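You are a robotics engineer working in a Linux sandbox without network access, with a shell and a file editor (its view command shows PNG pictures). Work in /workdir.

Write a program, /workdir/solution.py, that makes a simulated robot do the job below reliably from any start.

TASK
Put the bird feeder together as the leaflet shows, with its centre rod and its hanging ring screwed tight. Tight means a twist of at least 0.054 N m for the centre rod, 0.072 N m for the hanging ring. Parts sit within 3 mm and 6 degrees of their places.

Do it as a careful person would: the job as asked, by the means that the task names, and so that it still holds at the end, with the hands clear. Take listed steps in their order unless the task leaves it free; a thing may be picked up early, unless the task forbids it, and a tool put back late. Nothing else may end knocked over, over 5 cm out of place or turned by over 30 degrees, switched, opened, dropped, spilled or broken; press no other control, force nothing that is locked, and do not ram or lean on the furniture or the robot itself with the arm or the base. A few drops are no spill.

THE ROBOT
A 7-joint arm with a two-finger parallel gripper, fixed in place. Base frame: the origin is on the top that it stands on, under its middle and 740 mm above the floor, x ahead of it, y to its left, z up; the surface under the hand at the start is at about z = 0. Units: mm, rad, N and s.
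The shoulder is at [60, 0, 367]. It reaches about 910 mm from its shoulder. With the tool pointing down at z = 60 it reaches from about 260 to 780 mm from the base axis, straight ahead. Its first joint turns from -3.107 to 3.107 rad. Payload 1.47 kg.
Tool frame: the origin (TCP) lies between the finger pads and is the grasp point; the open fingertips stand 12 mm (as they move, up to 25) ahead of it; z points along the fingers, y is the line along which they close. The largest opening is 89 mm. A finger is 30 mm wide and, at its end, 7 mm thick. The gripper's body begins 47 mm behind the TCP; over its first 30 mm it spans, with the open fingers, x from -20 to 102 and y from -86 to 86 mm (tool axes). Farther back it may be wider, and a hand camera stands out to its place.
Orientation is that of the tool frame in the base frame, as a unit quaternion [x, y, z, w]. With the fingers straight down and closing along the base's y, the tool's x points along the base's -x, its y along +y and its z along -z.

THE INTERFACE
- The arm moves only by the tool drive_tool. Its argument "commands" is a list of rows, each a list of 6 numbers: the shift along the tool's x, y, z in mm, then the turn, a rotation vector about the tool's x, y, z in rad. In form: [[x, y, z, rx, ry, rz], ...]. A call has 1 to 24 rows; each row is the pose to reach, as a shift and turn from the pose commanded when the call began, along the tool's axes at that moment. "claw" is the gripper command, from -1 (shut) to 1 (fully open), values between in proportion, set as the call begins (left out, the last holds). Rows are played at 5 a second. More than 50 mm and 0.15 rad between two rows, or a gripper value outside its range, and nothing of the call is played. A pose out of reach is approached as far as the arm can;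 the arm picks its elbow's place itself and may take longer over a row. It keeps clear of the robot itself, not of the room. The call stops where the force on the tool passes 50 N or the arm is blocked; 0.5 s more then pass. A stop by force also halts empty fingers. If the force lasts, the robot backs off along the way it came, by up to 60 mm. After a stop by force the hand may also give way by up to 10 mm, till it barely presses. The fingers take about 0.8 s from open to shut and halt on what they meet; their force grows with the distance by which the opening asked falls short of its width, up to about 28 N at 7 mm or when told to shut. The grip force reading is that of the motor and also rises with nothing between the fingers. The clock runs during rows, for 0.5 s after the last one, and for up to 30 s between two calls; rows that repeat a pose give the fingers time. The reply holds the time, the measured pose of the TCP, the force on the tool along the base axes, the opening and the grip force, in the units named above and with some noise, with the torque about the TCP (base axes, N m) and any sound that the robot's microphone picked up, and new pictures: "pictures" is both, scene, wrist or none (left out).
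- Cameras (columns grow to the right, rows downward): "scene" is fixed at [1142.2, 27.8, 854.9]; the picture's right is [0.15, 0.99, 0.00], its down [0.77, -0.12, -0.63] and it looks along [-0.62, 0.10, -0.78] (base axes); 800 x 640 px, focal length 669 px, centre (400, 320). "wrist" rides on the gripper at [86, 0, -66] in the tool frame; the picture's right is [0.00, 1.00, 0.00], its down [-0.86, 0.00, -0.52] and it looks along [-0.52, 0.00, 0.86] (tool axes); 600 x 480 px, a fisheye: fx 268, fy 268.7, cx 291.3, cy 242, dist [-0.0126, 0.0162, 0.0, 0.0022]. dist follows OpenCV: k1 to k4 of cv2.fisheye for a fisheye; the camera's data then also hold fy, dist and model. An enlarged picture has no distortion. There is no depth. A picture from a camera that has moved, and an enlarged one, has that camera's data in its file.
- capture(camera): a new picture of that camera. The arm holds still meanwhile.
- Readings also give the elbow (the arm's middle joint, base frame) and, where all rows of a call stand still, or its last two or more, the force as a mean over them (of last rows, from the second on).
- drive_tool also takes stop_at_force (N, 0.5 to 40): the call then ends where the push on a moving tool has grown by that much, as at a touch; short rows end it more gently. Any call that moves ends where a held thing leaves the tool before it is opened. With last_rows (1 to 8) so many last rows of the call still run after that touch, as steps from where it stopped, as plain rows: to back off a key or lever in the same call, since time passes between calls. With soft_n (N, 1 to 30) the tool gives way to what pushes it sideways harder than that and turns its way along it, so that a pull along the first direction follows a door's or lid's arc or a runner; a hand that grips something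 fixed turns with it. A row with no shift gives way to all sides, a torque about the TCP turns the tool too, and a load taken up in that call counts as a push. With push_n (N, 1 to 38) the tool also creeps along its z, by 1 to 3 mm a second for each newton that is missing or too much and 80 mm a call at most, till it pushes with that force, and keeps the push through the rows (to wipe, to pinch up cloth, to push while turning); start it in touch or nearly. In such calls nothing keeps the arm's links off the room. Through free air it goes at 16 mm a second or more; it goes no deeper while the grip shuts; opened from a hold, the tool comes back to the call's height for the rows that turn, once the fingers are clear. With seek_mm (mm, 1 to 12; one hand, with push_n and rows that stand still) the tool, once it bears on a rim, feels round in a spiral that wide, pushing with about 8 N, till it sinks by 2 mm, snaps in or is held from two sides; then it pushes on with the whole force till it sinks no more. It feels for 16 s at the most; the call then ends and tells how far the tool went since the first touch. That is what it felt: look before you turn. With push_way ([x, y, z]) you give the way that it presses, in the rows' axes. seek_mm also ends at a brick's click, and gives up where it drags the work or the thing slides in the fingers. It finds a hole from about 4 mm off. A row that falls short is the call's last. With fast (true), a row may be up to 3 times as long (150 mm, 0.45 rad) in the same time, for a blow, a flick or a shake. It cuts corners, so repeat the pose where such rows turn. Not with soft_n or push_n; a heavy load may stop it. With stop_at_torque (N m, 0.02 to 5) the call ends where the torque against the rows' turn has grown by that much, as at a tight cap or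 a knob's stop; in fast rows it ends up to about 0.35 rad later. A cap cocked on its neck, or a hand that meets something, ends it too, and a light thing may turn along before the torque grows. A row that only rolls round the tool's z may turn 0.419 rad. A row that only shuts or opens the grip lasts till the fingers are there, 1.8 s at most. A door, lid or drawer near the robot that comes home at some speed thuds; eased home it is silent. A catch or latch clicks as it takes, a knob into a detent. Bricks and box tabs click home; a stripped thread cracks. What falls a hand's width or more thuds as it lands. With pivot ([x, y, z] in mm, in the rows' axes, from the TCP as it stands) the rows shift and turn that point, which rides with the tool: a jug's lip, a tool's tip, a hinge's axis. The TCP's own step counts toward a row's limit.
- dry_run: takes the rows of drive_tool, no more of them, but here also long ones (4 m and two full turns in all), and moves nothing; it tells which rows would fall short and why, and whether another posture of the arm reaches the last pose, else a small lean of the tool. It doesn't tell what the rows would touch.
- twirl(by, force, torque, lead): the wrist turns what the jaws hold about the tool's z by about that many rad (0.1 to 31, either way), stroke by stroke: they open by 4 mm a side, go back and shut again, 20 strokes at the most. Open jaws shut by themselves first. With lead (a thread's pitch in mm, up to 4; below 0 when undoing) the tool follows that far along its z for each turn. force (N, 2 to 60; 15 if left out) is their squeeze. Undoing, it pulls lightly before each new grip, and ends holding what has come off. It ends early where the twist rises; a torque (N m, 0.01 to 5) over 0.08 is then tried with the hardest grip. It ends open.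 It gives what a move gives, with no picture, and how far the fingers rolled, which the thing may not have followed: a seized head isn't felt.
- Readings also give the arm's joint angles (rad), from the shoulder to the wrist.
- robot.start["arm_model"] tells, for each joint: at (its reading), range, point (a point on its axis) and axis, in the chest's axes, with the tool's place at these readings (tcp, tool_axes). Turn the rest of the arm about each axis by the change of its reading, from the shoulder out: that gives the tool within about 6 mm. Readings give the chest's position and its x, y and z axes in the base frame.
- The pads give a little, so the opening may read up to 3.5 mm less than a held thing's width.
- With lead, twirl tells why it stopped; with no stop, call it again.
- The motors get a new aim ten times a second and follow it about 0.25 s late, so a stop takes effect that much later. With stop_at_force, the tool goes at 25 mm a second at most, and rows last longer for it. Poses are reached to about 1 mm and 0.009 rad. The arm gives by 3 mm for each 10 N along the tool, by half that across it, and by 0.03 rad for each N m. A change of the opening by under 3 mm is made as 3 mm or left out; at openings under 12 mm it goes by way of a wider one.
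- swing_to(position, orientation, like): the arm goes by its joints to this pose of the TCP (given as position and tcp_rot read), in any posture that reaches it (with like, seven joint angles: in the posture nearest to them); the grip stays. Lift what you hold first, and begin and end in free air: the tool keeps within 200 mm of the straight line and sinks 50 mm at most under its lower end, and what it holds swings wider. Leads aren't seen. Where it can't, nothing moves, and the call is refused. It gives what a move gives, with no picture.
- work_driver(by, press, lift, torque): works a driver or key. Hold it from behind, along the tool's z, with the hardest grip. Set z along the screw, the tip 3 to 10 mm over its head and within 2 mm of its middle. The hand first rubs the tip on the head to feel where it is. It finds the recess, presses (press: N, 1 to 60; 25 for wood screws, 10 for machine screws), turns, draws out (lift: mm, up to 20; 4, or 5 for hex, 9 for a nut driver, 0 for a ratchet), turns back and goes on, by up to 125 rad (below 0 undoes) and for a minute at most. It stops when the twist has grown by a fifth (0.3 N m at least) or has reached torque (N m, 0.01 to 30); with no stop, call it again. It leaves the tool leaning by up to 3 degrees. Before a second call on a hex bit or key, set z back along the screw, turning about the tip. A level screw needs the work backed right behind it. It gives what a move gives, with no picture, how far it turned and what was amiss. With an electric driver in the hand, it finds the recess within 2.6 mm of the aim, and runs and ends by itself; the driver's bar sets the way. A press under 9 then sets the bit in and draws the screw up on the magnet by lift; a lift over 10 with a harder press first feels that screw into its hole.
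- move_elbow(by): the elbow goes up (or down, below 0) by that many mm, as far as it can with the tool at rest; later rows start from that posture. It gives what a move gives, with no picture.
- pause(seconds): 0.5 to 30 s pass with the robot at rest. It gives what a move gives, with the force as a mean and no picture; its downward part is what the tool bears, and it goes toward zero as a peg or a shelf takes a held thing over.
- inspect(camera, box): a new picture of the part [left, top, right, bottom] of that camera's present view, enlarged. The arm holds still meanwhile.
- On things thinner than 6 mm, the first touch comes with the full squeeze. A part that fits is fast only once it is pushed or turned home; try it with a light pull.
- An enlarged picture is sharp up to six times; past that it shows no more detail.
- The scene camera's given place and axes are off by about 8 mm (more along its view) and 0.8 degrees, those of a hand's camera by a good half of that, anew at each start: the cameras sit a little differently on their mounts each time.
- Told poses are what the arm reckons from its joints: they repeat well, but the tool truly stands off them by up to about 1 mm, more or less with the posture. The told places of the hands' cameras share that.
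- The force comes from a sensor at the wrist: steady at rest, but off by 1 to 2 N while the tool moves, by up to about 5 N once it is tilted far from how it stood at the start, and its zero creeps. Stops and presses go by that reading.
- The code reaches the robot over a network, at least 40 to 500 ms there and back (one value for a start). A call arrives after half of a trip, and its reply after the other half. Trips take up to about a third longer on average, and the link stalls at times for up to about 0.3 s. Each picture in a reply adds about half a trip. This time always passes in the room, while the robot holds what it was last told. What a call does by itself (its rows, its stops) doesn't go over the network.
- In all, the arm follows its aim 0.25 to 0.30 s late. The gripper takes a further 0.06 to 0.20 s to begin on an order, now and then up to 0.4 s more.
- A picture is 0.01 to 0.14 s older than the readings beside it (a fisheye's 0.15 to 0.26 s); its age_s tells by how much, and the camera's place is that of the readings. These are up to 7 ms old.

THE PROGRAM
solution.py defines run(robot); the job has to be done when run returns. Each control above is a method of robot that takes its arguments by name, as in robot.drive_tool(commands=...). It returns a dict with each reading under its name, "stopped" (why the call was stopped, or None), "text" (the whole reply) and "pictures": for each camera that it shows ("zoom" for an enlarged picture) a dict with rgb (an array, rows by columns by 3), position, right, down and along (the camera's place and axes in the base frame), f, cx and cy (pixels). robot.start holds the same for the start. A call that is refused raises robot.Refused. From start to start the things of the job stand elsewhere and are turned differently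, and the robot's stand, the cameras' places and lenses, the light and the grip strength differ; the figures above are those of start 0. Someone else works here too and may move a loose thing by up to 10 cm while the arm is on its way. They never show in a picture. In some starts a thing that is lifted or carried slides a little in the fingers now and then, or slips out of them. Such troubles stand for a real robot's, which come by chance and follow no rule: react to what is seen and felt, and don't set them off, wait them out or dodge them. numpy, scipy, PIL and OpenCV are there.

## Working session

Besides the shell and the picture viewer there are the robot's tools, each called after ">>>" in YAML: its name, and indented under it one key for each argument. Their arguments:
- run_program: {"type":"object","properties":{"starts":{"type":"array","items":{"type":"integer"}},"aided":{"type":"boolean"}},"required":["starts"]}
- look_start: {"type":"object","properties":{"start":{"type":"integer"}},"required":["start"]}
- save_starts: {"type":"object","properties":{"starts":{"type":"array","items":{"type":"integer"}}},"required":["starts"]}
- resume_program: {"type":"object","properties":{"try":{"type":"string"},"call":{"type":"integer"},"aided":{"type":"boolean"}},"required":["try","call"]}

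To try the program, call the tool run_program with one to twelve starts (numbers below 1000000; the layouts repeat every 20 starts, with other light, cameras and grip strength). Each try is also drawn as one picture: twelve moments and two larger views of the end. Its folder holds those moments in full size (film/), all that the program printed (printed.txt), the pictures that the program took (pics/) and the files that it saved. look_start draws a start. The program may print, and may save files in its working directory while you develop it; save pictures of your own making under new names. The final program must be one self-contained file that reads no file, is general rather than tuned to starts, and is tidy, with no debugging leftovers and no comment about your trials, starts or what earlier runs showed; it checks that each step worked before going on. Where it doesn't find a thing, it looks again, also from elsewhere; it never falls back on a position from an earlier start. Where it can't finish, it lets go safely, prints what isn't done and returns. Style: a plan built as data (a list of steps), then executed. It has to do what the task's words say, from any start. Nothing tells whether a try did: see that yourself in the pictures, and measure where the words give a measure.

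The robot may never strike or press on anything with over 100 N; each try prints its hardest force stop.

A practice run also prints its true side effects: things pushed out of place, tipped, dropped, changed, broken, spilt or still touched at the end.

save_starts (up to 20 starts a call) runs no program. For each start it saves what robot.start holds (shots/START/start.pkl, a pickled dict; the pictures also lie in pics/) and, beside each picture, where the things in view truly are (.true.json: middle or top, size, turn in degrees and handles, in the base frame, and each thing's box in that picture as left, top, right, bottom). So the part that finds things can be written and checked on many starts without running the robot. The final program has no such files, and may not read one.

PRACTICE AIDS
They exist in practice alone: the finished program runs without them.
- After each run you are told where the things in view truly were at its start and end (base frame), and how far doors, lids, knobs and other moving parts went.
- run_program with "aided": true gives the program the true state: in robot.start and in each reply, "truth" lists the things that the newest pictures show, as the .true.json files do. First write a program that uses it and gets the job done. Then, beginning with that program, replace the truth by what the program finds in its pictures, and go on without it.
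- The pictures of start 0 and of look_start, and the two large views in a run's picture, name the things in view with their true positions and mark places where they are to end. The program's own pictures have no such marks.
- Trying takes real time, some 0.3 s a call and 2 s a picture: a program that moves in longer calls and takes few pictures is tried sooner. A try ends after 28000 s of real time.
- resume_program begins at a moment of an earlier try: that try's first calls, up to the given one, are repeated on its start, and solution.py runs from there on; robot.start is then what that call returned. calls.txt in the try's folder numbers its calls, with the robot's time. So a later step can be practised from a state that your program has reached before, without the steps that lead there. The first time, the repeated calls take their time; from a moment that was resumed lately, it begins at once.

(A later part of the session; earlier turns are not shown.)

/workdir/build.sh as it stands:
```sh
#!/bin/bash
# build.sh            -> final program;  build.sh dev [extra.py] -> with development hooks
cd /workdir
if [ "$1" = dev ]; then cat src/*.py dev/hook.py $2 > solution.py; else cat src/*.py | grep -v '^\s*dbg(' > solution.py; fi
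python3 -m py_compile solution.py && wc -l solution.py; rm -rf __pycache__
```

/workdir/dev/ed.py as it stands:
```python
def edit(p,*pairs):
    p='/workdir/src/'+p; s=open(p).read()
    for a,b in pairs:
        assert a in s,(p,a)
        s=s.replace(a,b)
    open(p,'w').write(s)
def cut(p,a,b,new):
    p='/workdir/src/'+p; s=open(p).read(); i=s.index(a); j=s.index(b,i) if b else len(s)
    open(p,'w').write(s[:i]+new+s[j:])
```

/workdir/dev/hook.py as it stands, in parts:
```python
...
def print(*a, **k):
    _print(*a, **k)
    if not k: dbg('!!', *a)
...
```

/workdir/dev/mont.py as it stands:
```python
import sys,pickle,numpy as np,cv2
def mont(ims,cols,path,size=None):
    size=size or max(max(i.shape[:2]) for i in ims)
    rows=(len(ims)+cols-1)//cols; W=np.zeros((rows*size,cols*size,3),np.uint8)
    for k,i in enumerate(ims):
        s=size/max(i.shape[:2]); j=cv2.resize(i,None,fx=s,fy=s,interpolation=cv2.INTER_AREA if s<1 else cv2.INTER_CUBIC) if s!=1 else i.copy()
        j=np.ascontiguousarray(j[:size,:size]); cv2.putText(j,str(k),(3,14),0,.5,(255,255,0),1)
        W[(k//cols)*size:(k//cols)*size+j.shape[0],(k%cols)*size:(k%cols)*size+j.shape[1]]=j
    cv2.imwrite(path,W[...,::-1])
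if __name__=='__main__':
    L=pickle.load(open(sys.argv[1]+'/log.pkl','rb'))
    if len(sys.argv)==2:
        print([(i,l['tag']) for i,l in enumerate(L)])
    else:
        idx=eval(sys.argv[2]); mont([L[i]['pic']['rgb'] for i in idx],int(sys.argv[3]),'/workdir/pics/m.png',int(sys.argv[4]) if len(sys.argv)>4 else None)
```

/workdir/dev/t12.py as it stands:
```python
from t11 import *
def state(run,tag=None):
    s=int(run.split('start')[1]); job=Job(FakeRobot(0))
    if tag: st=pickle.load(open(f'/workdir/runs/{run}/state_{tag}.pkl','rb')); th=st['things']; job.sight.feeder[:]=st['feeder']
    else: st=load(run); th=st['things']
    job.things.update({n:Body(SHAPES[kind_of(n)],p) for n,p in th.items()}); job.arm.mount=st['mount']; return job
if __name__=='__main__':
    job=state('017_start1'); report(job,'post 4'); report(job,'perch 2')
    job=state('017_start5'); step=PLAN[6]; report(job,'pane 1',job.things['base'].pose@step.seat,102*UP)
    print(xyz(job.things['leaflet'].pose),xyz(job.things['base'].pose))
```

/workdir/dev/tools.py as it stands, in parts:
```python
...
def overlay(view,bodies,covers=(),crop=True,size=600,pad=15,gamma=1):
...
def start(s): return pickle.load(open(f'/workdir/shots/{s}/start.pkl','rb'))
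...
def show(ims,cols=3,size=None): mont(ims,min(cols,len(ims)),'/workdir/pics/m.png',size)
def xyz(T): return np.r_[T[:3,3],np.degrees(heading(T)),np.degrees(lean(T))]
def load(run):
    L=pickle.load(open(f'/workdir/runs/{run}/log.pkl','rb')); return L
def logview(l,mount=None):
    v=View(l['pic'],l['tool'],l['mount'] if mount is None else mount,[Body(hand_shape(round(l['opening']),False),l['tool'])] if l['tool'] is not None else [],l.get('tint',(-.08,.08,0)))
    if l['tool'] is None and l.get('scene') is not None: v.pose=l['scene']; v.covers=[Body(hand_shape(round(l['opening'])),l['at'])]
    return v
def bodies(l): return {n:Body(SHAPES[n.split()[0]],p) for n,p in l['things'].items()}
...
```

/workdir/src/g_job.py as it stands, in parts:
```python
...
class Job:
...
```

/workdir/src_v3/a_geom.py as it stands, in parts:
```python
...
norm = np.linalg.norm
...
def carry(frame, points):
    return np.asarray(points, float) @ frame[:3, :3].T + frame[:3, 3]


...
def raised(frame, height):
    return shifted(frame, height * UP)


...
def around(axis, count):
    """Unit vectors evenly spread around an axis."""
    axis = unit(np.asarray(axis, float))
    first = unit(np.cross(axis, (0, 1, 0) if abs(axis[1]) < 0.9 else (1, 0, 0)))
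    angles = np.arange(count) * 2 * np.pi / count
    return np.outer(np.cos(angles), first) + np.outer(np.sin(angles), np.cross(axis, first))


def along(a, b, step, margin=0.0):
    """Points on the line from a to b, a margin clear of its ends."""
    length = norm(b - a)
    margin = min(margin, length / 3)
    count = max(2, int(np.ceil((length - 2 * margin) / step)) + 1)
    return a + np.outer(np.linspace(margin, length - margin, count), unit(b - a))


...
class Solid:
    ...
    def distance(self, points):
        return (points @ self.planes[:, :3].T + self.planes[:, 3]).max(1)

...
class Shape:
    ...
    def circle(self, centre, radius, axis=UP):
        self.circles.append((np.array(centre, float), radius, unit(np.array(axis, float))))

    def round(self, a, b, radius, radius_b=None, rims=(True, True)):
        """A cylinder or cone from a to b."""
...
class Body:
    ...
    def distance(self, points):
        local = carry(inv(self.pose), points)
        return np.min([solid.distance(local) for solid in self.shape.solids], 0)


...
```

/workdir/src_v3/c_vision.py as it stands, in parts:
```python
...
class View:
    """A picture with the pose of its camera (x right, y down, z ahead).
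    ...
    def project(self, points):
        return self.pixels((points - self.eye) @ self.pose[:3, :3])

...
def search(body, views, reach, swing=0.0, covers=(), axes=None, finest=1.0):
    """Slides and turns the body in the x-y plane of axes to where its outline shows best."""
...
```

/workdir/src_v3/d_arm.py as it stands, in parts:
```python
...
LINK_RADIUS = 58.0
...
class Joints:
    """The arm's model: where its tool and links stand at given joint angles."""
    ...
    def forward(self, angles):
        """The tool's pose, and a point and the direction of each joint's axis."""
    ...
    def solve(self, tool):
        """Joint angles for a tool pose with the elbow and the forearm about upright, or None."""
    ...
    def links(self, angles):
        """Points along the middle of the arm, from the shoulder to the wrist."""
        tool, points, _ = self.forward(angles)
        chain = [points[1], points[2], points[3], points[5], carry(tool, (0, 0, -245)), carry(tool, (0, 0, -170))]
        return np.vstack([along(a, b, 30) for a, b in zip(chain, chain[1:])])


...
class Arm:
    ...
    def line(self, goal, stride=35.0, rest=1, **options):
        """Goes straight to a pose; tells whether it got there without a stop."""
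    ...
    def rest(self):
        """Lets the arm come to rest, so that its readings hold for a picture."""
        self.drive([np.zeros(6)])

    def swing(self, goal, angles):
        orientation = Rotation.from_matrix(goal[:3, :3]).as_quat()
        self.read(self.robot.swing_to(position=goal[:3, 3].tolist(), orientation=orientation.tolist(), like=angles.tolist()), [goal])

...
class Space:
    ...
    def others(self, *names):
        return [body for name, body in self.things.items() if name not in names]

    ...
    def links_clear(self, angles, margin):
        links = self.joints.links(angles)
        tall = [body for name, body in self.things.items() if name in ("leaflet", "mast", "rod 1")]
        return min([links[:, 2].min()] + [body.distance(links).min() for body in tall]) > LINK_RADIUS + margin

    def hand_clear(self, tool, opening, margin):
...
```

View /workdir/pics/m.png

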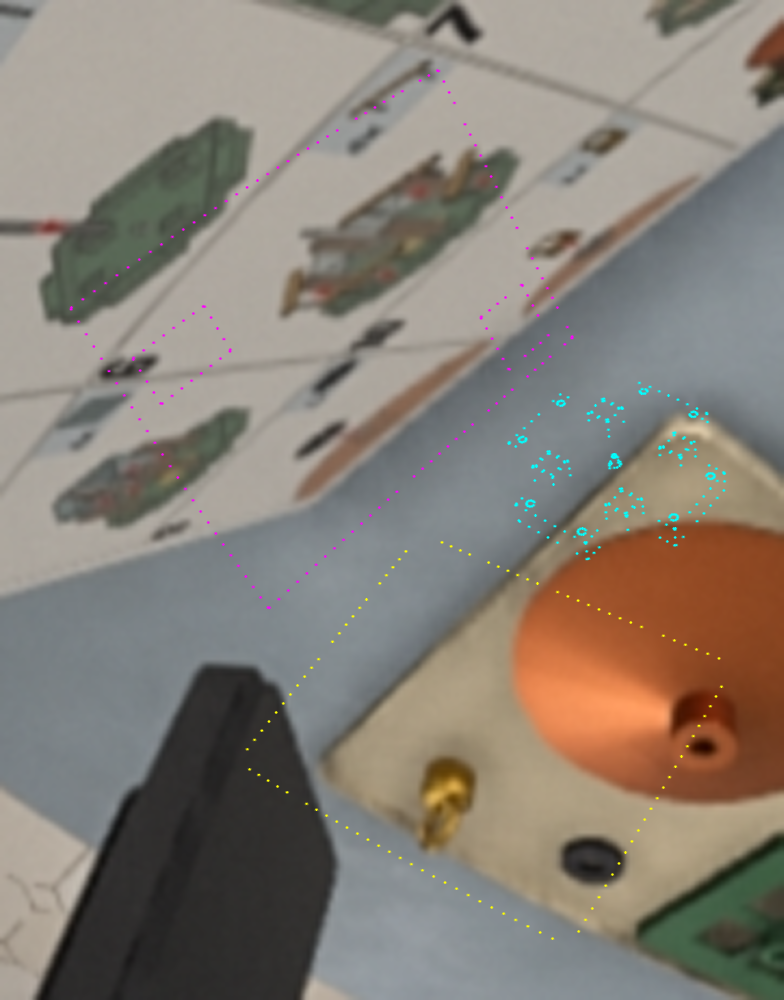

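```bash
cd /workdir/dev; cat > t31.py <<'EOF'
from tools import *
L=load(sys.argv[1])
l=L['views'][1]
last=[x for x in L['views'] if x['tool'] is None][5]
v=logview(l); v.pose=last['scene']; v.covers=[]
B=bodies(last)
print(xyz(B['leaflet'].pose))
im=overlay(v,[B['leaflet'],B['base'],B['tray']],size=1000)
cv2.imwrite('/workdir/pics/m.png',im[...,::-1])
EOF
python3 t31.py 020_start8
```

```text
[ 488.8  -151.86    0.    129.18    0.  ]
```

View /workdir/pics/m.png

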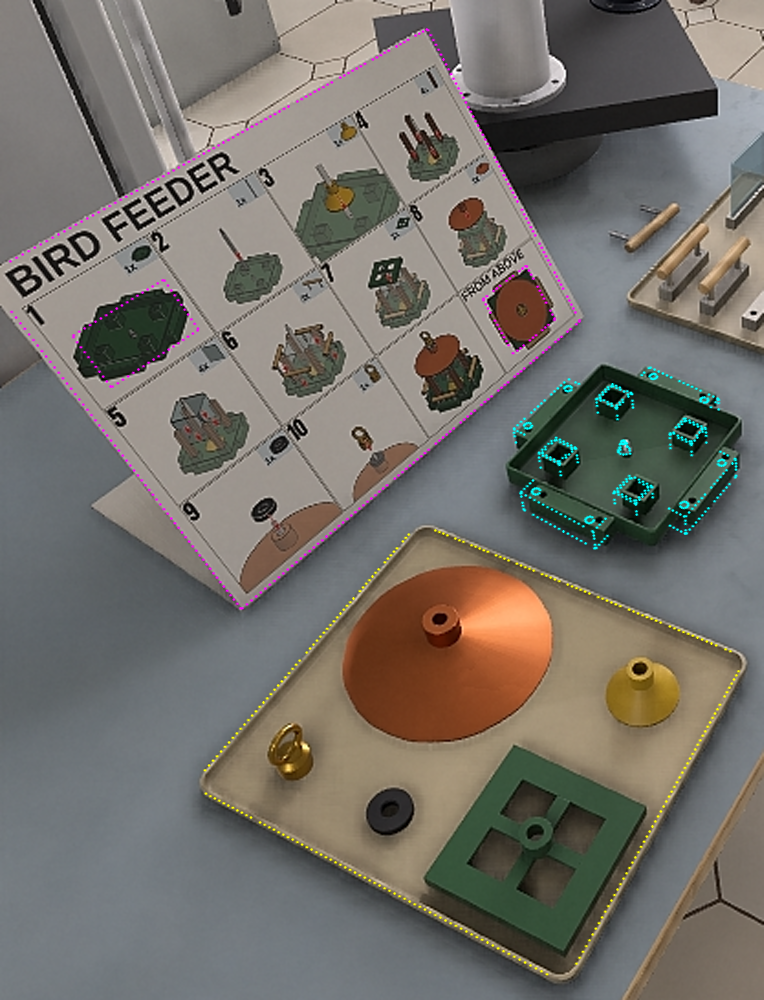

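```bash
cd /workdir/dev; cat > t32.py <<'EOF'
from tools import *
ims=[]
for s in eval(sys.argv[1]):
    st=start(s); J=Joints(st); v=View(st['pictures']['scene']); q=np.array(st['joint angles'])
    tool,pts,axes=J.forward(q)
    k=3; im=cv2.resize(v.rgb,None,fx=k,fy=k,interpolation=cv2.INTER_CUBIC)
    def dot(P,c,r=2):
        for u in v.project(np.atleast_2d(P)): cv2.circle(im,tuple(((u+.5)*k).astype(int).tolist()),r,c,-1)
    dot(J.links(q),(255,0,255),3)
    for j,c in ((3,(255,0,0)),(5,(0,0,255)),(1,(0,160,0))):
        dot(pts[j]+np.outer(np.arange(0,121,20),axes[j]),c,4); dot(pts[j]-np.outer(np.arange(0,121,20),axes[j]),(0,0,0),3)
    dot(pts[5]-np.outer(np.arange(0,343,20),axes[4]),(255,160,0),3)
    U=v.project(J.links(q)); lo=np.maximum(U.min(0)-70,0).astype(int)*k; hi=(U.max(0)+70).astype(int)*k
    ims.append(im[lo[1]:hi[1],lo[0]:hi[0]]); print(s,q)
show(ims,2,700)
EOF
python3 t32.py "[0,2,5,8]"
```

```text
0 [ 1.42  1.07 -1.99  2.17  0.93  1.59  2.27]
2 [-1.45 -0.23  0.08  2.34  0.02  1.03  1.76]
5 [-0.37  0.13 -0.1   2.12  0.02  0.89  2.66]
8 [-0.46 -0.06  0.1   2.24  0.01  0.96  2.78]
```

View /workdir/pics/m.png

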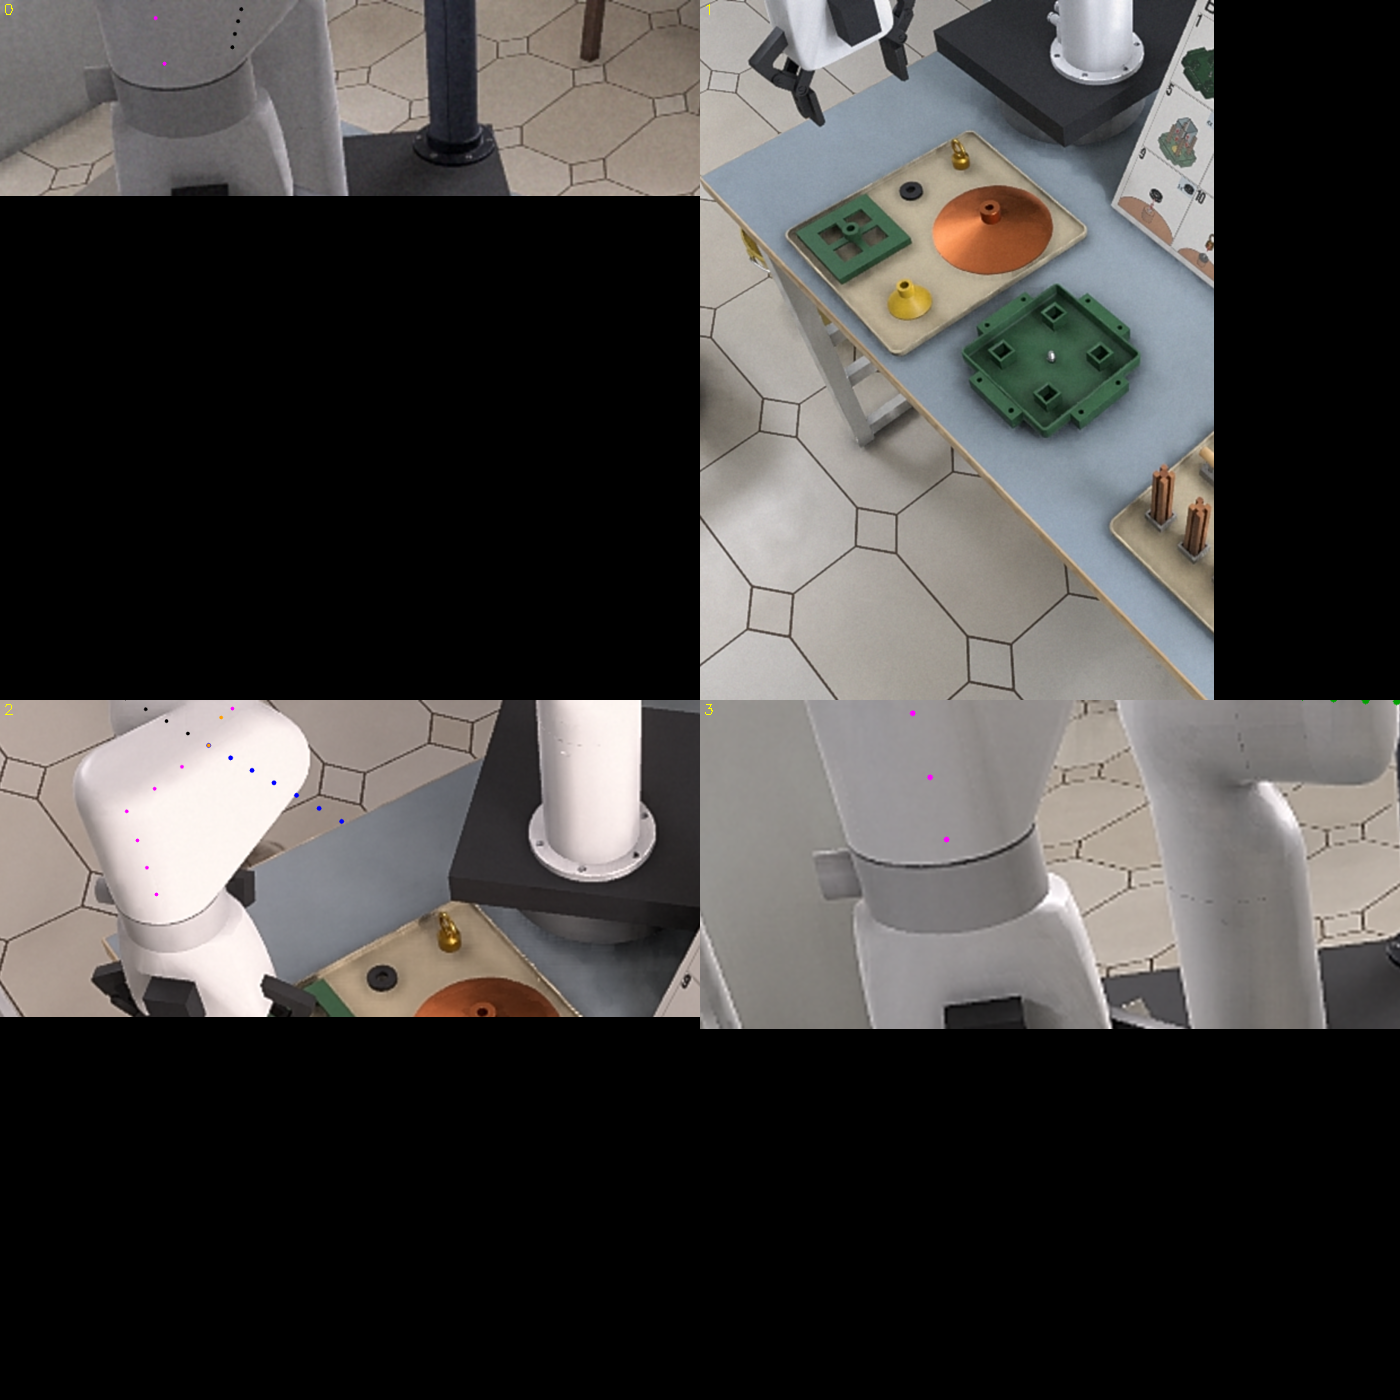

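```bash
cd /workdir/dev; cat > t33.py <<'EOF'
from t12 import *
job=state('020_start2','survey'); J=job.arm.joints
print({n:xyz(b.pose)[[0,1,3]] for n,b in job.things.items() if n in ('base','rack','tray','leaflet')})
for q1 in (-1.3,-0.9,-0.5,-0.1,0.3):
  for q in ([q1,1.3,0,0.5,0,0.5,0],):
    q=np.array(q); t,p,a=J.forward(q); print(q,t[:3,3],p[3],job.things['leaflet'].distance(J.links(q)).min().round())
EOF
python3 t33.py; cat > x2.py <<'EOF'

def dev_main(robot):
    job = Job(robot); arm = job.arm; out = []
    arm.line(raised(arm.tool, 90))
    for q in ([-1.3,1.1,0,0.6,0,0.5,0],[-0.9,1.2,0,0.5,0,0.5,0],[-0.5,1.25,0,0.45,0,0.5,0],[-0.1,1.25,0,0.45,0,0.5,0],[-0.5,1.15,0.5,0.6,0.5,0.7,0],[-0.5,1.15,-0.5,0.6,-0.5,0.7,0]):
        q = np.array(q); t = arm.joints.forward(q)[0]
        try: arm.swing(t, q)
        except robot.Refused as e: print(e); continue
        arm.rest(); out.append((arm.angles, robot.capture(camera="scene")["pictures"]["scene"])); print(arm.angles, arm.tool[:3,3])
    _pk.dump(out, open('arm.pkl', 'wb'))
EOF
cd ..; ./build.sh dev dev/x2.py
```

```text
{'rack': array([ 573.93, -383.81,   -0.51]), 'tray': array([  90.87, -313.56,   -2.17]), 'leaflet': array([ 412.87, -111.01,   -2.16]), 'base': array([ 345.84, -336.28,  -90.16])}
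[-1.3  1.3  0.   0.5  0.   0.5  0. ] [ 296.18 -849.93  284.69] [ 139.39 -285.46  394.84] 139.0
[-0.9  1.3  0.   0.5  0.   0.5  0. ] [ 608.56 -690.9   284.69] [ 244.33 -232.04  394.84] 129.0
[-0.5  1.3  0.   0.5  0.   0.5  0. ] [ 834.36 -422.77  284.69] [ 320.2  -141.97  394.84] 116.0
[-0.1  1.3  0.   0.5  0.   0.5  0. ] [937.92 -87.88 284.69] [355.   -29.47 394.84] 116.0
[0.3 1.3 0.  0.5 0.  0.5 0. ] [902.89 260.91 284.69] [343.24  87.7  394.84] 116.0
2105 solution.py
```

>>> run_program:
  starts: [2]
  aided: true

```text
start 2: the program ran to its end; ended at 22 s after 19 calls; force stops 0; side effects: none; picture: runs/021_start2/film.png
truly, at the start (base frame, mm): feeder base middle [346.0, -337.0, 13.0], turned 0.0 degrees; seed cone middle [159.0, -405.0, 21.0], turned -2.0 degrees; grooved post middle [575.0, -385.0, 54.0], turned 0.0 degrees; clear pane middle [743.0, -170.0, 44.0], turned 0.0 degrees; perch middle [605.0, -170.0, 25.0], turned 0.0 degrees; grooved post middle [623.0, -385.0, 54.0], turned 0.0 degrees; clear pane middle [743.0, -217.0, 44.0], turned 0.0 degrees; perch middle [605.0, -217.0, 25.0], turned 0.0 degrees; grooved post middle [671.0, -385.0, 54.0], turned 0.0 degrees; clear pane middle [743.0, -264.0, 44.0], turned 0.0 degrees; perch middle [605.0, -264.0, 25.0], turned 0.0 degrees; grooved post middle [719.0, -385.0, 54.0], turned 0.0 degrees; clear pane middle [743.0, -311.0, 44.0], turned 0.0 degrees; perch middle [605.0, -311.0, 25.0], turned 0.0 degrees; top frame middle [28.0, -396.0, 16.0], turned -2.0 degrees; copper roof middle [134.0, -255.0, 24.0], turned -2.0 degrees
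truly, at the end (base frame, mm): feeder base middle [346.0, -337.0, 13.0], turned 0.0 degrees; seed cone middle [159.0, -405.0, 21.0], turned -2.0 degrees; grooved post middle [575.0, -385.0, 54.0], turned 0.0 degrees; clear pane middle [743.0, -170.0, 44.0], turned 0.0 degrees; perch middle [605.0, -170.0, 25.0], turned 0.0 degrees; grooved post middle [623.0, -385.0, 54.0], turned 0.0 degrees; clear pane middle [743.0, -217.0, 44.0], turned 0.0 degrees; perch middle [605.0, -217.0, 25.0], turned 0.0 degrees; grooved post middle [671.0, -385.0, 54.0], turned 0.0 degrees; clear pane middle [743.0, -264.0, 44.0], turned 0.0 degrees; perch middle [605.0, -264.0, 25.0], turned 0.0 degrees; grooved post middle [719.0, -385.0, 54.0], turned 0.0 degrees; clear pane middle [743.0, -311.0, 44.0], turned 0.0 degrees; perch middle [605.0, -311.0, 25.0], turned 0.0 degrees; top frame middle [28.0, -396.0, 16.0], turned -2.0 degrees; copper roof middle [134.0, -255.0, 24.0], turned -2.0 degrees
[-1.3   1.1   0.01  0.59 -0.02  0.51  0.01] [ 295.5 -846.8  402.1]
[-0.91  1.2   0.04  0.51 -0.05  0.5   0.02] [ 611.  -694.   373.1]
[-0.52  1.25  0.06  0.45 -0.08  0.5   0.03] [ 840.  -425.4  358.4]
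[-0.12  1.26  0.09  0.43 -0.11  0.51  0.03] [944.4 -88.6 358.3]
[-0.52  1.17  0.59  0.59  0.4   0.7   0.03] [ 897.6 -196.1  389.2]
[-0.52  1.17 -0.48  0.56 -0.5   0.73 -0.01] [ 678.4 -598.3  388.8]
calls 19 pictures 1 real 26 s cpu 1 s
```

```bash
cd /workdir/dev; cat > t32.py <<'EOF'
from t12 import *
st=pickle.load(open('/workdir/runs/020_start2/state_survey.pkl','rb')); J=Joints(start(2)); ims=[]
def capsule(im,v,a,b,r,c,k):
    P=np.vstack([p+r*around(p-v.eye,24) for p in (a,b)]); U=(v.project(P)+.5)*k
    cv2.polylines(im,[cv2.convexHull(U.astype(np.int32))],True,c,1,16)
for q,pic in pickle.load(open('/workdir/runs/021_start2/arm.pkl','rb')):
    v=View(pic); v.pose=st['scene']; tool,pts,axes=J.forward(q)
    k=2; im=cv2.resize(v.rgb,None,fx=k,fy=k,interpolation=cv2.INTER_CUBIC)
    def dot(P,c,r=2):
        for u in v.project(np.atleast_2d(P)): cv2.circle(im,tuple(((u+.5)*k).astype(int).tolist()),r,c,-1)
    if len(sys.argv)>1:
        for p,r in zip(*J.links(q)): capsule(im,v,p,p,r,(255,0,255),k)
    else:
        dot(J.links(q),(255,0,255),3)
        for j,c in ((3,(255,0,0)),(5,(0,0,255)),(1,(0,160,0))):
            dot(pts[j]+np.outer(np.arange(0,121,20),axes[j]),c,3); dot(pts[j]-np.outer(np.arange(0,121,20),axes[j]),(0,0,0),3)
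        dot(pts[5]-np.outer(np.arange(0,343,20),axes[4]),(255,160,0),3)
    ims.append(im[:700])
show(ims,2,800)
EOF
python3 t32.py
```

```text
(no output)
```

View /workdir/pics/m.png

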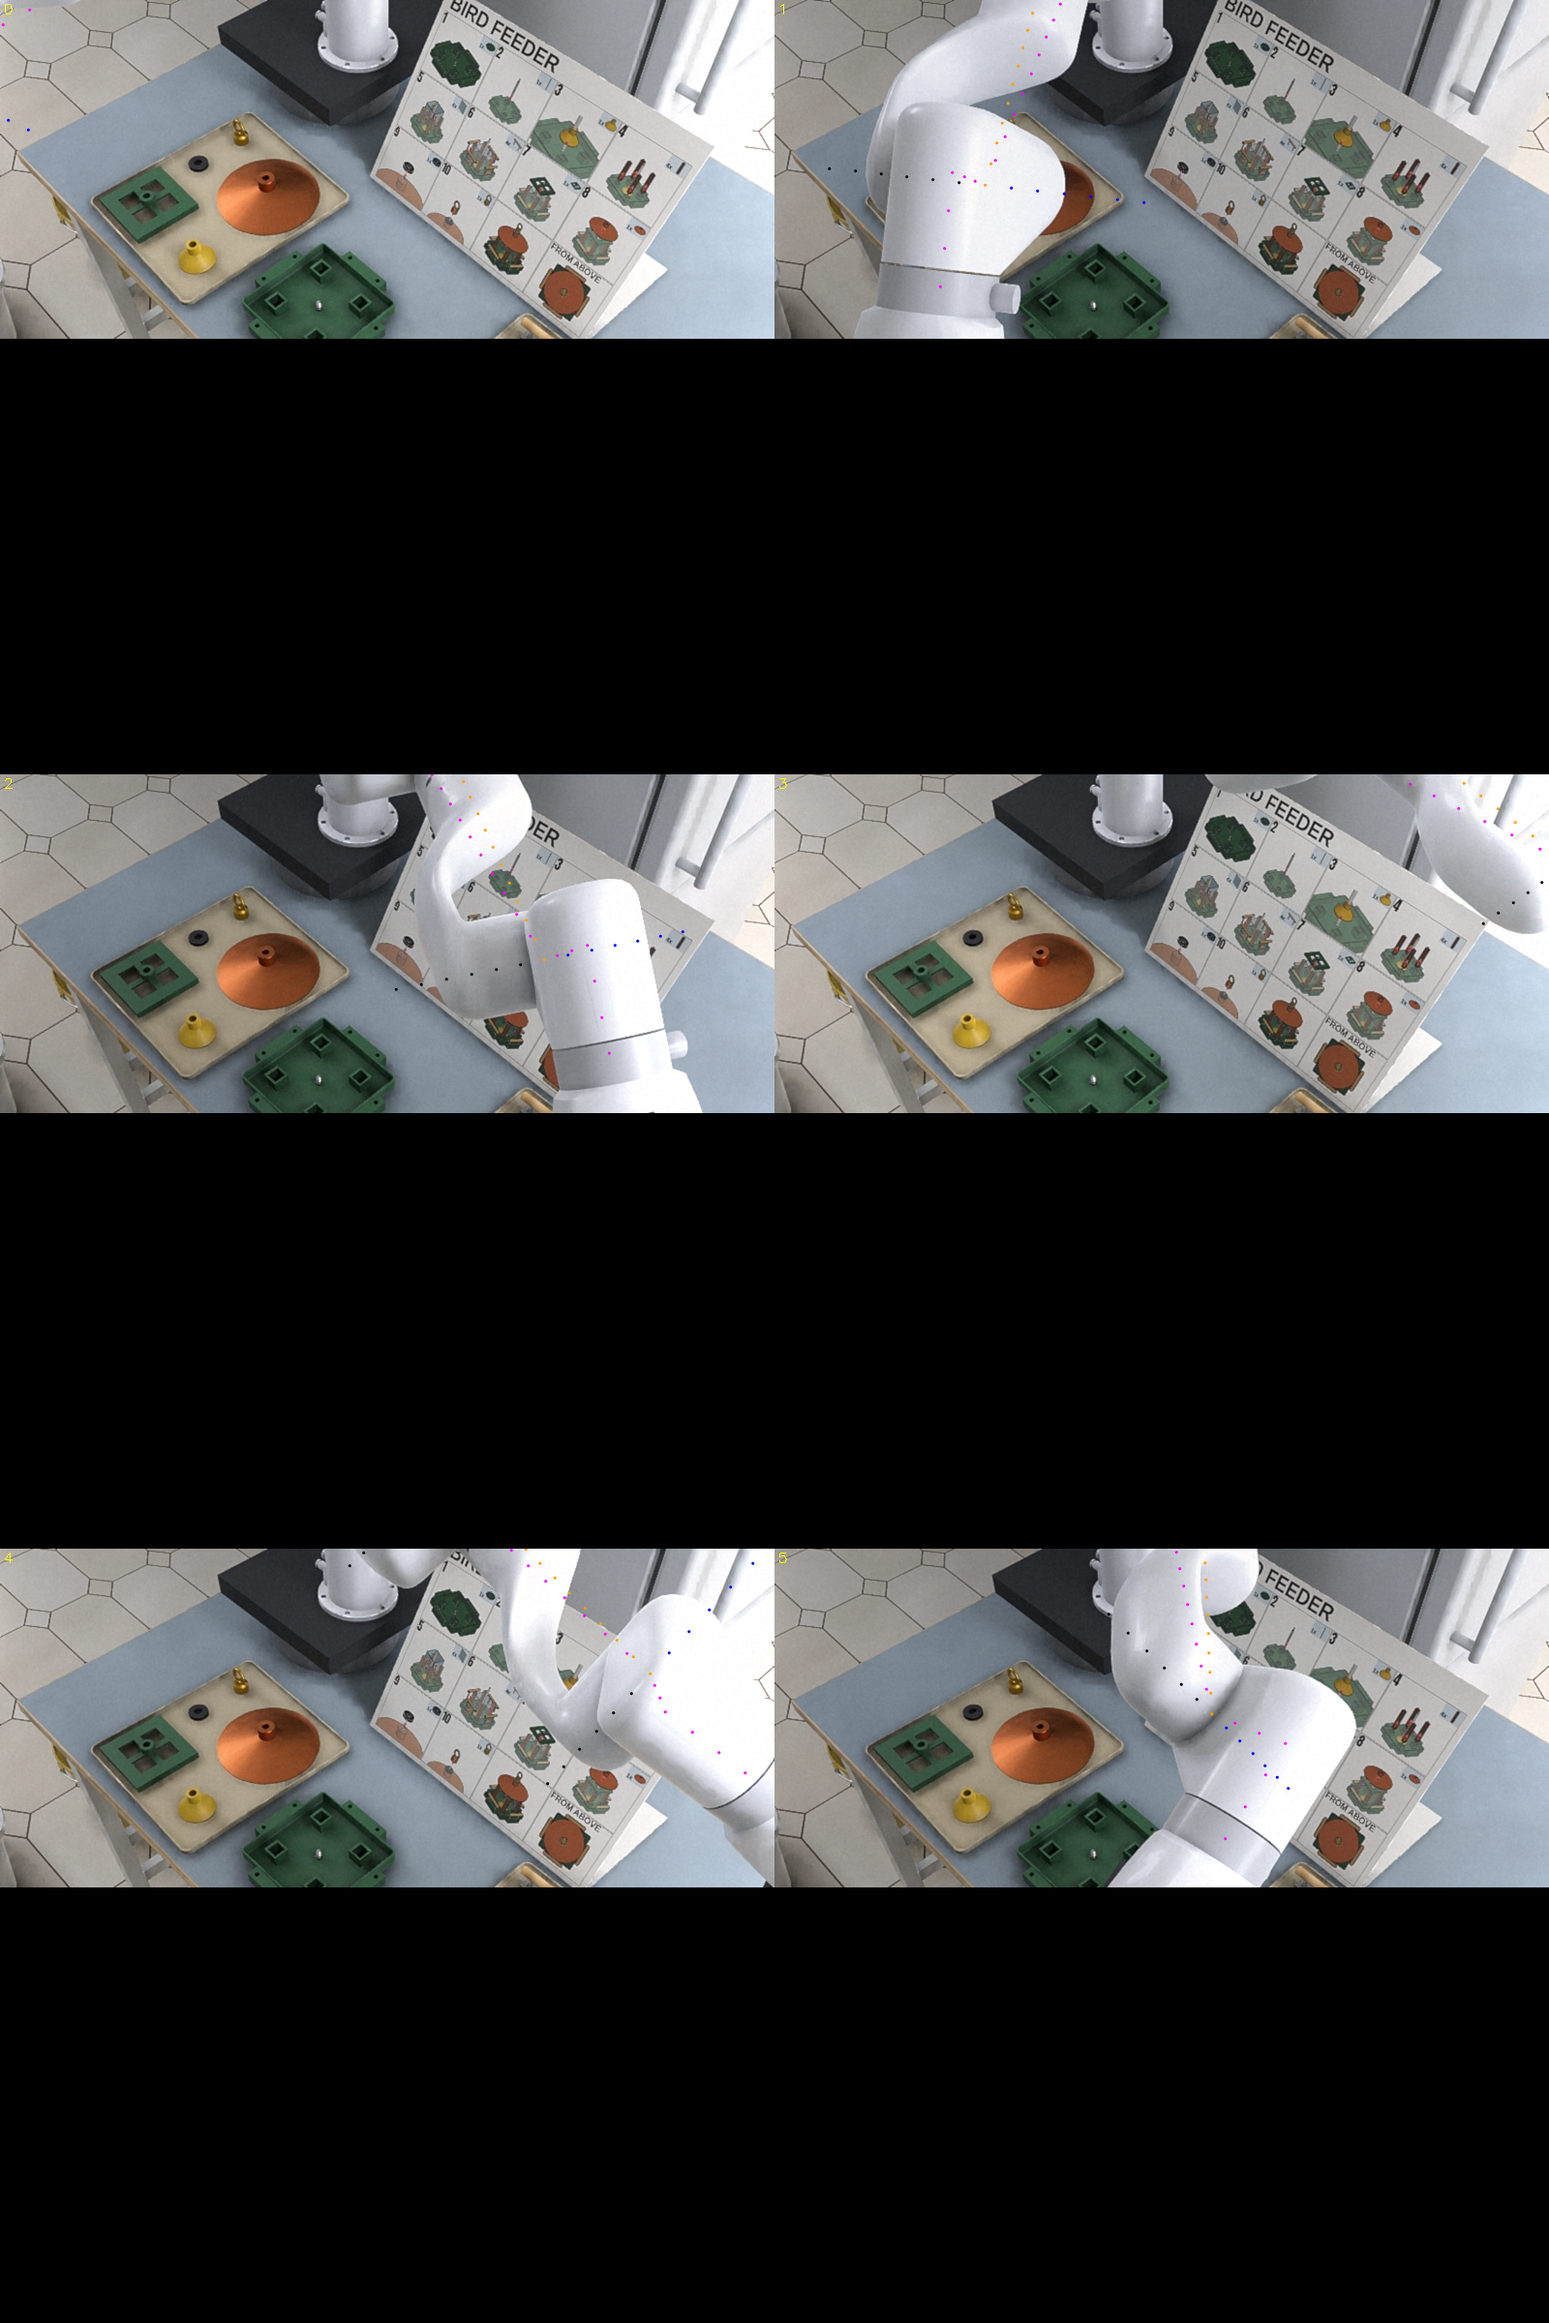

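```bash
cd /workdir/dev; cat > t30.py <<'EOF'
from t12 import *
job=state('020_start8','perch4')
J=job.arm.joints; lf=job.things['leaflet']
top=carry(lf.pose,along(np.array([-208.,142,267]),np.array([208.,142,267]),1))
for q in ([-0.28,1.55,0.26,0.57,0.33,0.45,-0.92],[-0.35,1.35,0.3,0.9,0.36,0.33,-0.99]):
    tool,pts,axes=J.forward(np.array(q))
    for k in range(0,121,20):
        p=pts[3]-k*axes[3]; print(k,norm(top-p,axis=1).min().round(),lf.distance(p[None]).round(),end=' | ')
    print()
    d=top-pts[3]; a=-d@axes[3]; r=norm(np.cross(d,axes[3]),axis=1)
    print(np.c_[a,r][(a>40)&(a<180)][::12].round().tolist())
    line=along(pts[3]-80*axes[3],pts[5]-170*axes[4],20)
    print([norm(top-p,axis=1).min().round() for p in line])
EOF
python3 t30.py
```

```text
0 101.0 [99.] | 20 85.0 [82.] | 40 70.0 [66.] | 60 55.0 [50.] | 80 41.0 [35.] | 100 30.0 [30.] | 120 27.0 [25.] | 
[[180.0, 97.0], [173.0, 88.0], [167.0, 78.0], [160.0, 69.0], [153.0, 60.0], [147.0, 51.0], [140.0, 43.0], [133.0, 36.0], [127.0, 30.0], [120.0, 27.0], [113.0, 27.0], [107.0, 31.0], [100.0, 37.0], [93.0, 45.0], [87.0, 53.0], [80.0, 62.0], [73.0, 71.0], [66.0, 80.0], [60.0, 90.0], [53.0, 99.0]]
[np.float64(41.0), np.float64(51.0), np.float64(63.0), np.float64(77.0), np.float64(92.0), np.float64(107.0), np.float64(122.0), np.float64(137.0), np.float64(153.0), np.float64(169.0), np.float64(184.0), np.float64(200.0)]
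0 135.0 [115.] | 20 123.0 [110.] | 40 111.0 [104.] | 60 101.0 [98.] | 80 93.0 [92.] | 100 87.0 [86.] | 120 84.0 [81.] | 
[[180.0, 117.0], [173.0, 110.0], [167.0, 104.0], [160.0, 98.0], [154.0, 94.0], [147.0, 90.0], [141.0, 87.0], [134.0, 85.0], [127.0, 84.0], [121.0, 84.0], [114.0, 86.0], [108.0, 89.0], [101.0, 92.0], [95.0, 97.0], [88.0, 103.0], [82.0, 109.0], [75.0, 115.0], [69.0, 123.0], [62.0, 130.0], [56.0, 138.0]]
[np.float64(93.0), np.float64(93.0), np.float64(97.0), np.float64(103.0), np.float64(111.0), np.float64(121.0), np.float64(133.0), np.float64(145.0), np.float64(158.0), np.float64(171.0), np.float64(185.0), np.float64(199.0)]
```

```bash
cd /workdir/dev && python3 - <<'EOF'
from ed import *
edit('d_arm.py',('''        """Points along the middle of the arm, from the shoulder to the wrist."""
        tool, points, _ = self.forward(angles)
        chain = [points[1], points[2], points[3], points[5], carry(tool, (0, 0, -245)), carry(tool, (0, 0, -170))]
''','''        """Points along the middle of the arm, from the shoulder to the hand; elbow and wrist bulge to one side."""
        tool, points, axes = self.forward(angles)
        chain = [points[1], points[2], points[3], points[3] - 70 * axes[3], points[5] - 170 * axes[4],
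                 points[5] - 50 * axes[5], points[5] + 15 * axes[5], carry(tool, (0, 0, -245)), carry(tool, (0, 0, -170))]
'''),
('''        links = self.joints.links(angles)
        tall = [body for name, body in self.things.items() if name in ("leaflet", "mast", "rod 1")]
        return min([links[:, 2].min()] + [body.distance(links).min() for body in tall]) > LINK_RADIUS + margin
''','''        links, need = self.joints.links(angles), LINK_RADIUS + margin
        near = [body for body in self.others("stand") if norm(links - body.centre, axis=1).min() < body.shape.radius + need]
        return min([links[:, 2].min()] + [body.distance(links).min() for body in near]) > need
'''))
EOF
cat t7.py; time timeout 550 python3 t7.py "[8,3]" 2>&1 | cut -c1-150 | tail -50
```

```text
from tools import *
import time
# offline planning of a whole job on nominal places
def nominal(s):
    T=truth(s); arm,sp=fake(s); job=Job(FakeRobot(s)); th=job.things
    g=lambda n:[t for t in T if t['name']==n]
    P=lambda t,z:pose((*t['centre'][:2],z),(0,0,rad(t['yaw'])))
    th['base']=Body(SHAPES['base'],P(g('feeder base')[0],0)); th['rack']=Body(SHAPES['rack'],P(g('grooved post')[0],0)); [th.__setitem__(f'{k} {n}',Body(SHAPES[k],th['rack'].pose@h)) for k,H in HOLDERS.items() for n,h in enumerate(H,1)]
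    tr=P(g('copper roof')[0],0)@pose((-41,-61,0)); th['tray']=Body(SHAPES['tray'],tr)
    for kind,p in dict(frame=(-61,-83),roof=(41,61),cone=(71,-88),washer=(-84,19),ring=(-84,101.5)).items(): th[kind]=Body(SHAPES[kind],tr@pose((*p,4)))
    v=View(start(s)['pictures']['scene']); a=heading(th['rack'].pose); b=th['base'].pose; b=b@spin(np.round(wrap(a-heading(b))/(np.pi/2))*np.pi/2)
    th['leaflet']=search(Body(SHAPES['leaflet'],b@pose((0,200,0))),[v],130,.25,finest=3)
    out=job.arm.joints.bearing(b[:3,3]); th['base'].pose=b@spin(min(QUARTERS,key=lambda side:abs(wrap(heading(b)+side-out))))
    return job
def solve(job,step,quiet=False):
    out=[]
    for _ in range(4):
        t=time.time(); m=job.planner.choose(step)
        if m is None: return out+['NONE %.0fs'%(time.time()-t)]
        job.things[step.name].pose=raised(job.planner.frame(m.place)@m.seat,-m.place.drop)
        out.append('%s/g%d%s'%('F' if m.place.final else m.place.guide or ('lie' if lean(m.seat)>.5 else 'spot'),KINDS[kind_of(step.name)].grips.index(m.grip),'(%.0fs)'%(time.time()-t) if time.time()-t>3 else ''))
        if job.is_home(step): return out
    return out+['LOOP']
if __name__=='__main__':
  for s in eval(sys.argv[1]):
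    job=nominal(s); print('start',s,*['%s:%s'%(step.name,'>'.join(solve(job,step))) for step in PLAN],flush=True)
start 8 rod 1:F/g0 cone:F/g8 post 1:F/g0 post 2:F/g0 post 3:F/g0 post 4:F/g0 pane 1:F/g3 pane 2:F/g3 pane 3:F/g3 pane 4:F/g3 perch 1:F/g6 perch 2:F/g3
start 3 rod 1:F/g0 cone:F/g8(3s) post 1:F/g0 post 2:F/g0 post 3:F/g0 post 4:F/g0 pane 1:F/g3 pane 2:F/g9 pane 3:F/g3 pane 4:F/g3 perch 1:F/g4 perch 2:
real	0m24.303s
user	0m23.670s
sys	0m0.159s
```

```bash
cd /workdir/dev; time timeout 550 python3 t7.py "[0,1,2,3,4,5,6,8,9]" 2>&1 | sed 's/post [1-4]:F.g0 //g' | cut -c1-330
```

```text
start 0 rod 1:F/g0 cone:F/g8 pane 1:F/g3 pane 2:F/g3 pane 3:F/g3 pane 4:F/g3 perch 1:F/g6 perch 2:F/g3 perch 3:F/g5 perch 4:F/g6 frame:F/g23 roof:F/g0 washer:F/g1 ring:F/g0
start 1 rod 1:F/g0 cone:F/g8 pane 1:F/g3 pane 2:F/g9 pane 3:F/g3 pane 4:F/g3 perch 1:F/g4 perch 2:F/g3 perch 3:F/g5 perch 4:F/g4 frame:F/g18(4s) roof:F/g0 washer:F/g3 ring:F/g1
start 2 rod 1:F/g3 cone:F/g8 post 4:F/g1 pane 1:F/g6 pane 2:F/g6 pane 3:F/g6 pane 4:F/g6 perch 1:F/g4 perch 2:F/g5 perch 3:F/g20 perch 4:F/g3 frame:F/g11 roof:F/g4 washer:F/g2 ring:F/g10
start 3 rod 1:F/g0 cone:F/g8(3s) pane 1:F/g3 pane 2:F/g9 pane 3:F/g3 pane 4:F/g3 perch 1:F/g4 perch 2:F/g3 perch 3:F/g19 perch 4:F/g4 frame:F/g49(3s) roof:F/g0 washer:F/g1 ring:F/g0
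start 4 rod 1:F/g0 cone:F/g8 pane 1:F/g3 pane 2:F/g3 pane 3:F/g3 pane 4:F/g3 perch 1:F/g6 perch 2:F/g3 perch 3:F/g19 perch 4:F/g6 frame:F/g12 roof:F/g0 washer:F/g1 ring:F/g0
start 5 rod 1:F/g3 cone:F/g8 post 4:F/g1 pane 1:base/g6>F/g3 pane 2:F/g6 pane 3:F/g6 pane 4:F/g6 perch 1:F/g4 perch 2:F/g3 perch 3:F/g17 perch 4:F/g4 frame:F/g57 roof:F/g6 washer:F/g4 ring:F/g63
start 6 rod 1:F/g0 cone:F/g8 pane 1:F/g3 pane 2:F/g9 pane 3:F/g3 pane 4:F/g3 perch 1:F/g4 perch 2:F/g3 perch 3:F/g19 perch 4:F/g4 frame:F/g27(3s) roof:F/g0 washer:F/g3 ring:F/g1
start 8 rod 1:F/g0 cone:F/g8 pane 1:F/g3 pane 2:F/g3 pane 3:F/g3 pane 4:F/g3 perch 1:F/g6 perch 2:F/g3 perch 3:F/g5 perch 4:F/g4 frame:F/g18(4s) roof:F/g0 washer:F/g3 ring:F/g1
start 9 rod 1:F/g3 cone:F/g8 post 4:F/g1 pane 1:base/g8>F/g3 pane 2:F/g6 pane 3:F/g6 pane 4:F/g6 perch 1:F/g4 perch 2:F/g3 perch 3:F/g17 perch 4:F/g4 frame:F/g57 roof:F/g6 washer:F/g4 ring:F/g63
real	1m30.163s
user	1m28.564s
sys	0m0.227s
```

```bash
cd /workdir/dev; cat > t34.py <<'EOF'
from t12 import *
import re
for run in sys.argv[1:]:
    job=state(run,'survey'); J=job.arm.joints; lf=job.things['leaflet']; rows=[]
    for l in open(f'/workdir/runs/{run}/calls.log'):
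        m=re.search(r' q \[(.*?)\]',l)
        if not m: continue
        q=np.array(m[1].split(),float); t=J.forward(q)[0]; s=J.solve(t)
        d=lf.distance(J.links(q)).min()
        rows.append((d,int(l.split()[0]),lf.distance(J.links(s)).min() if s is not None else -1,q[2],s[2] if s is not None else 9, job.things['mast'].distance(J.links(q)).min()))
    R=np.array(rows); print(run,'min',R[np.argsort(R[:,0])[:3],:5].round(2).tolist(),'max|dq3|',np.sort(abs(R[:,3]-R[:,4]))[[-20,-5,-1]].round(2),'mast',R[:,5].min().round())
EOF
timeout 500 python3 t34.py 020_start{2,3,5,6,8,9} 018_start1 017_start{0,4}
```

```text
020_start2 min [[106.85, 374.0, 106.81, -0.12, -0.12], [107.43, 376.0, 107.39, -0.13, -0.13], [108.78, 373.0, 108.74, -0.12, -0.12]] max|dq3| [0.48 0.55 2.1 ] mast 73.0
020_start3 min [[69.97, 635.0, 72.75, 0.11, 0.1], [69.97, 634.0, 72.75, 0.11, 0.1], [82.74, 636.0, 84.14, 0.11, 0.1]] max|dq3| [0.29 0.41 9.8 ] mast 158.0
020_start5 min [[98.71, 604.0, 98.6, 0.01, -0.0], [99.14, 602.0, 98.93, 0.01, -0.01], [99.14, 603.0, 98.93, 0.01, -0.01]] max|dq3| [0.27 0.49 0.52] mast 97.0
020_start6 min [[79.94, 414.0, 79.95, -0.04, -0.04], [79.94, 413.0, 79.95, -0.04, -0.04], [90.67, 415.0, 92.12, -0.04, -0.04]] max|dq3| [0.39 0.42 0.7 ] mast 160.0
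020_start8 min [[41.41, 523.0, 44.06, 0.26, 0.21], [69.23, 487.0, 68.1, -0.02, 0.1], [71.65, 486.0, 68.5, 0.03, 0.15]] max|dq3| [0.27 0.28 0.34] mast 166.0
020_start9 min [[113.94, 349.0, 113.99, 0.06, -0.12], [116.26, 348.0, 116.32, 0.06, -0.12], [116.29, 350.0, 116.38, 0.11, -0.07]] max|dq3| [0.33 0.53 0.55] mast 74.0
018_start1 min [[88.52, 658.0, 88.18, -0.03, -0.02], [88.52, 659.0, 88.18, -0.03, -0.02], [100.41, 660.0, 99.91, -0.03, -0.02]] max|dq3| [0.37 0.41 8.84] mast 167.0
017_start0 min [[116.8, 107.0, 116.74, 0.2, 0.21], [116.8, 106.0, 116.74, 0.2, 0.21], [119.04, 108.0, 118.97, 0.2, 0.21]] max|dq3| [ 0.24  0.29 11.12] mast 150.0
017_start4 min [[104.99, 433.0, 103.5, -0.02, -0.01], [104.99, 434.0, 103.5, -0.02, -0.01], [111.12, 435.0, 110.14, -0.02, -0.01]] max|dq3| [ 0.27  0.36 10.02] mast 150.0
```

```bash
cd /workdir; cat > dev/s2.py <<'EOF'
import re,sys,ast,collections,glob
# kinds of messages in replies: s2.py RUNPREFIX
C=collections.defaultdict(list)
for f in sorted(glob.glob(f'/workdir/runs/{sys.argv[1]}*/calls.log')):
    for l in open(f):
        m=re.search(r'\] (\[[\'"].*\]) [\d.]+s$',l)
        if m:
            for x in ast.literal_eval(m[1]):
                if not x.startswith(('mean force','stops so far','hardest')): C[re.sub(r'-?[\d.]+','N',x)[:130]].append(f.split('/')[-2].split('start')[1]+'#'+l.split()[0])
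for k,v in sorted(C.items(),key=lambda kv:-len(kv[1])): print(len(v),k,v[:6] if len(v)<40 else '')
EOF
python3 dev/s2.py 020
```

```text
267 stopped in row N: the force on the tool changed by as much as was asked; the commanded pose now lies on the row's line, as far alo 
11 stopped in row N: the torque grew by the amount asked; the commanded pose is now the measured one ['2#90', '2#563', '3#773', '5#90', '5#849', '6#86']
2 stopped in row N: the held thing left the tool; the commanded pose is now the measured one ['3#683', '5#299']
2 the forearm leant on something, up to N N ['8#523', '8#524']
1 stopped in row N: the arm was blocked (forearm on something outside); the commanded pose is now the measured one ['8#523']
```

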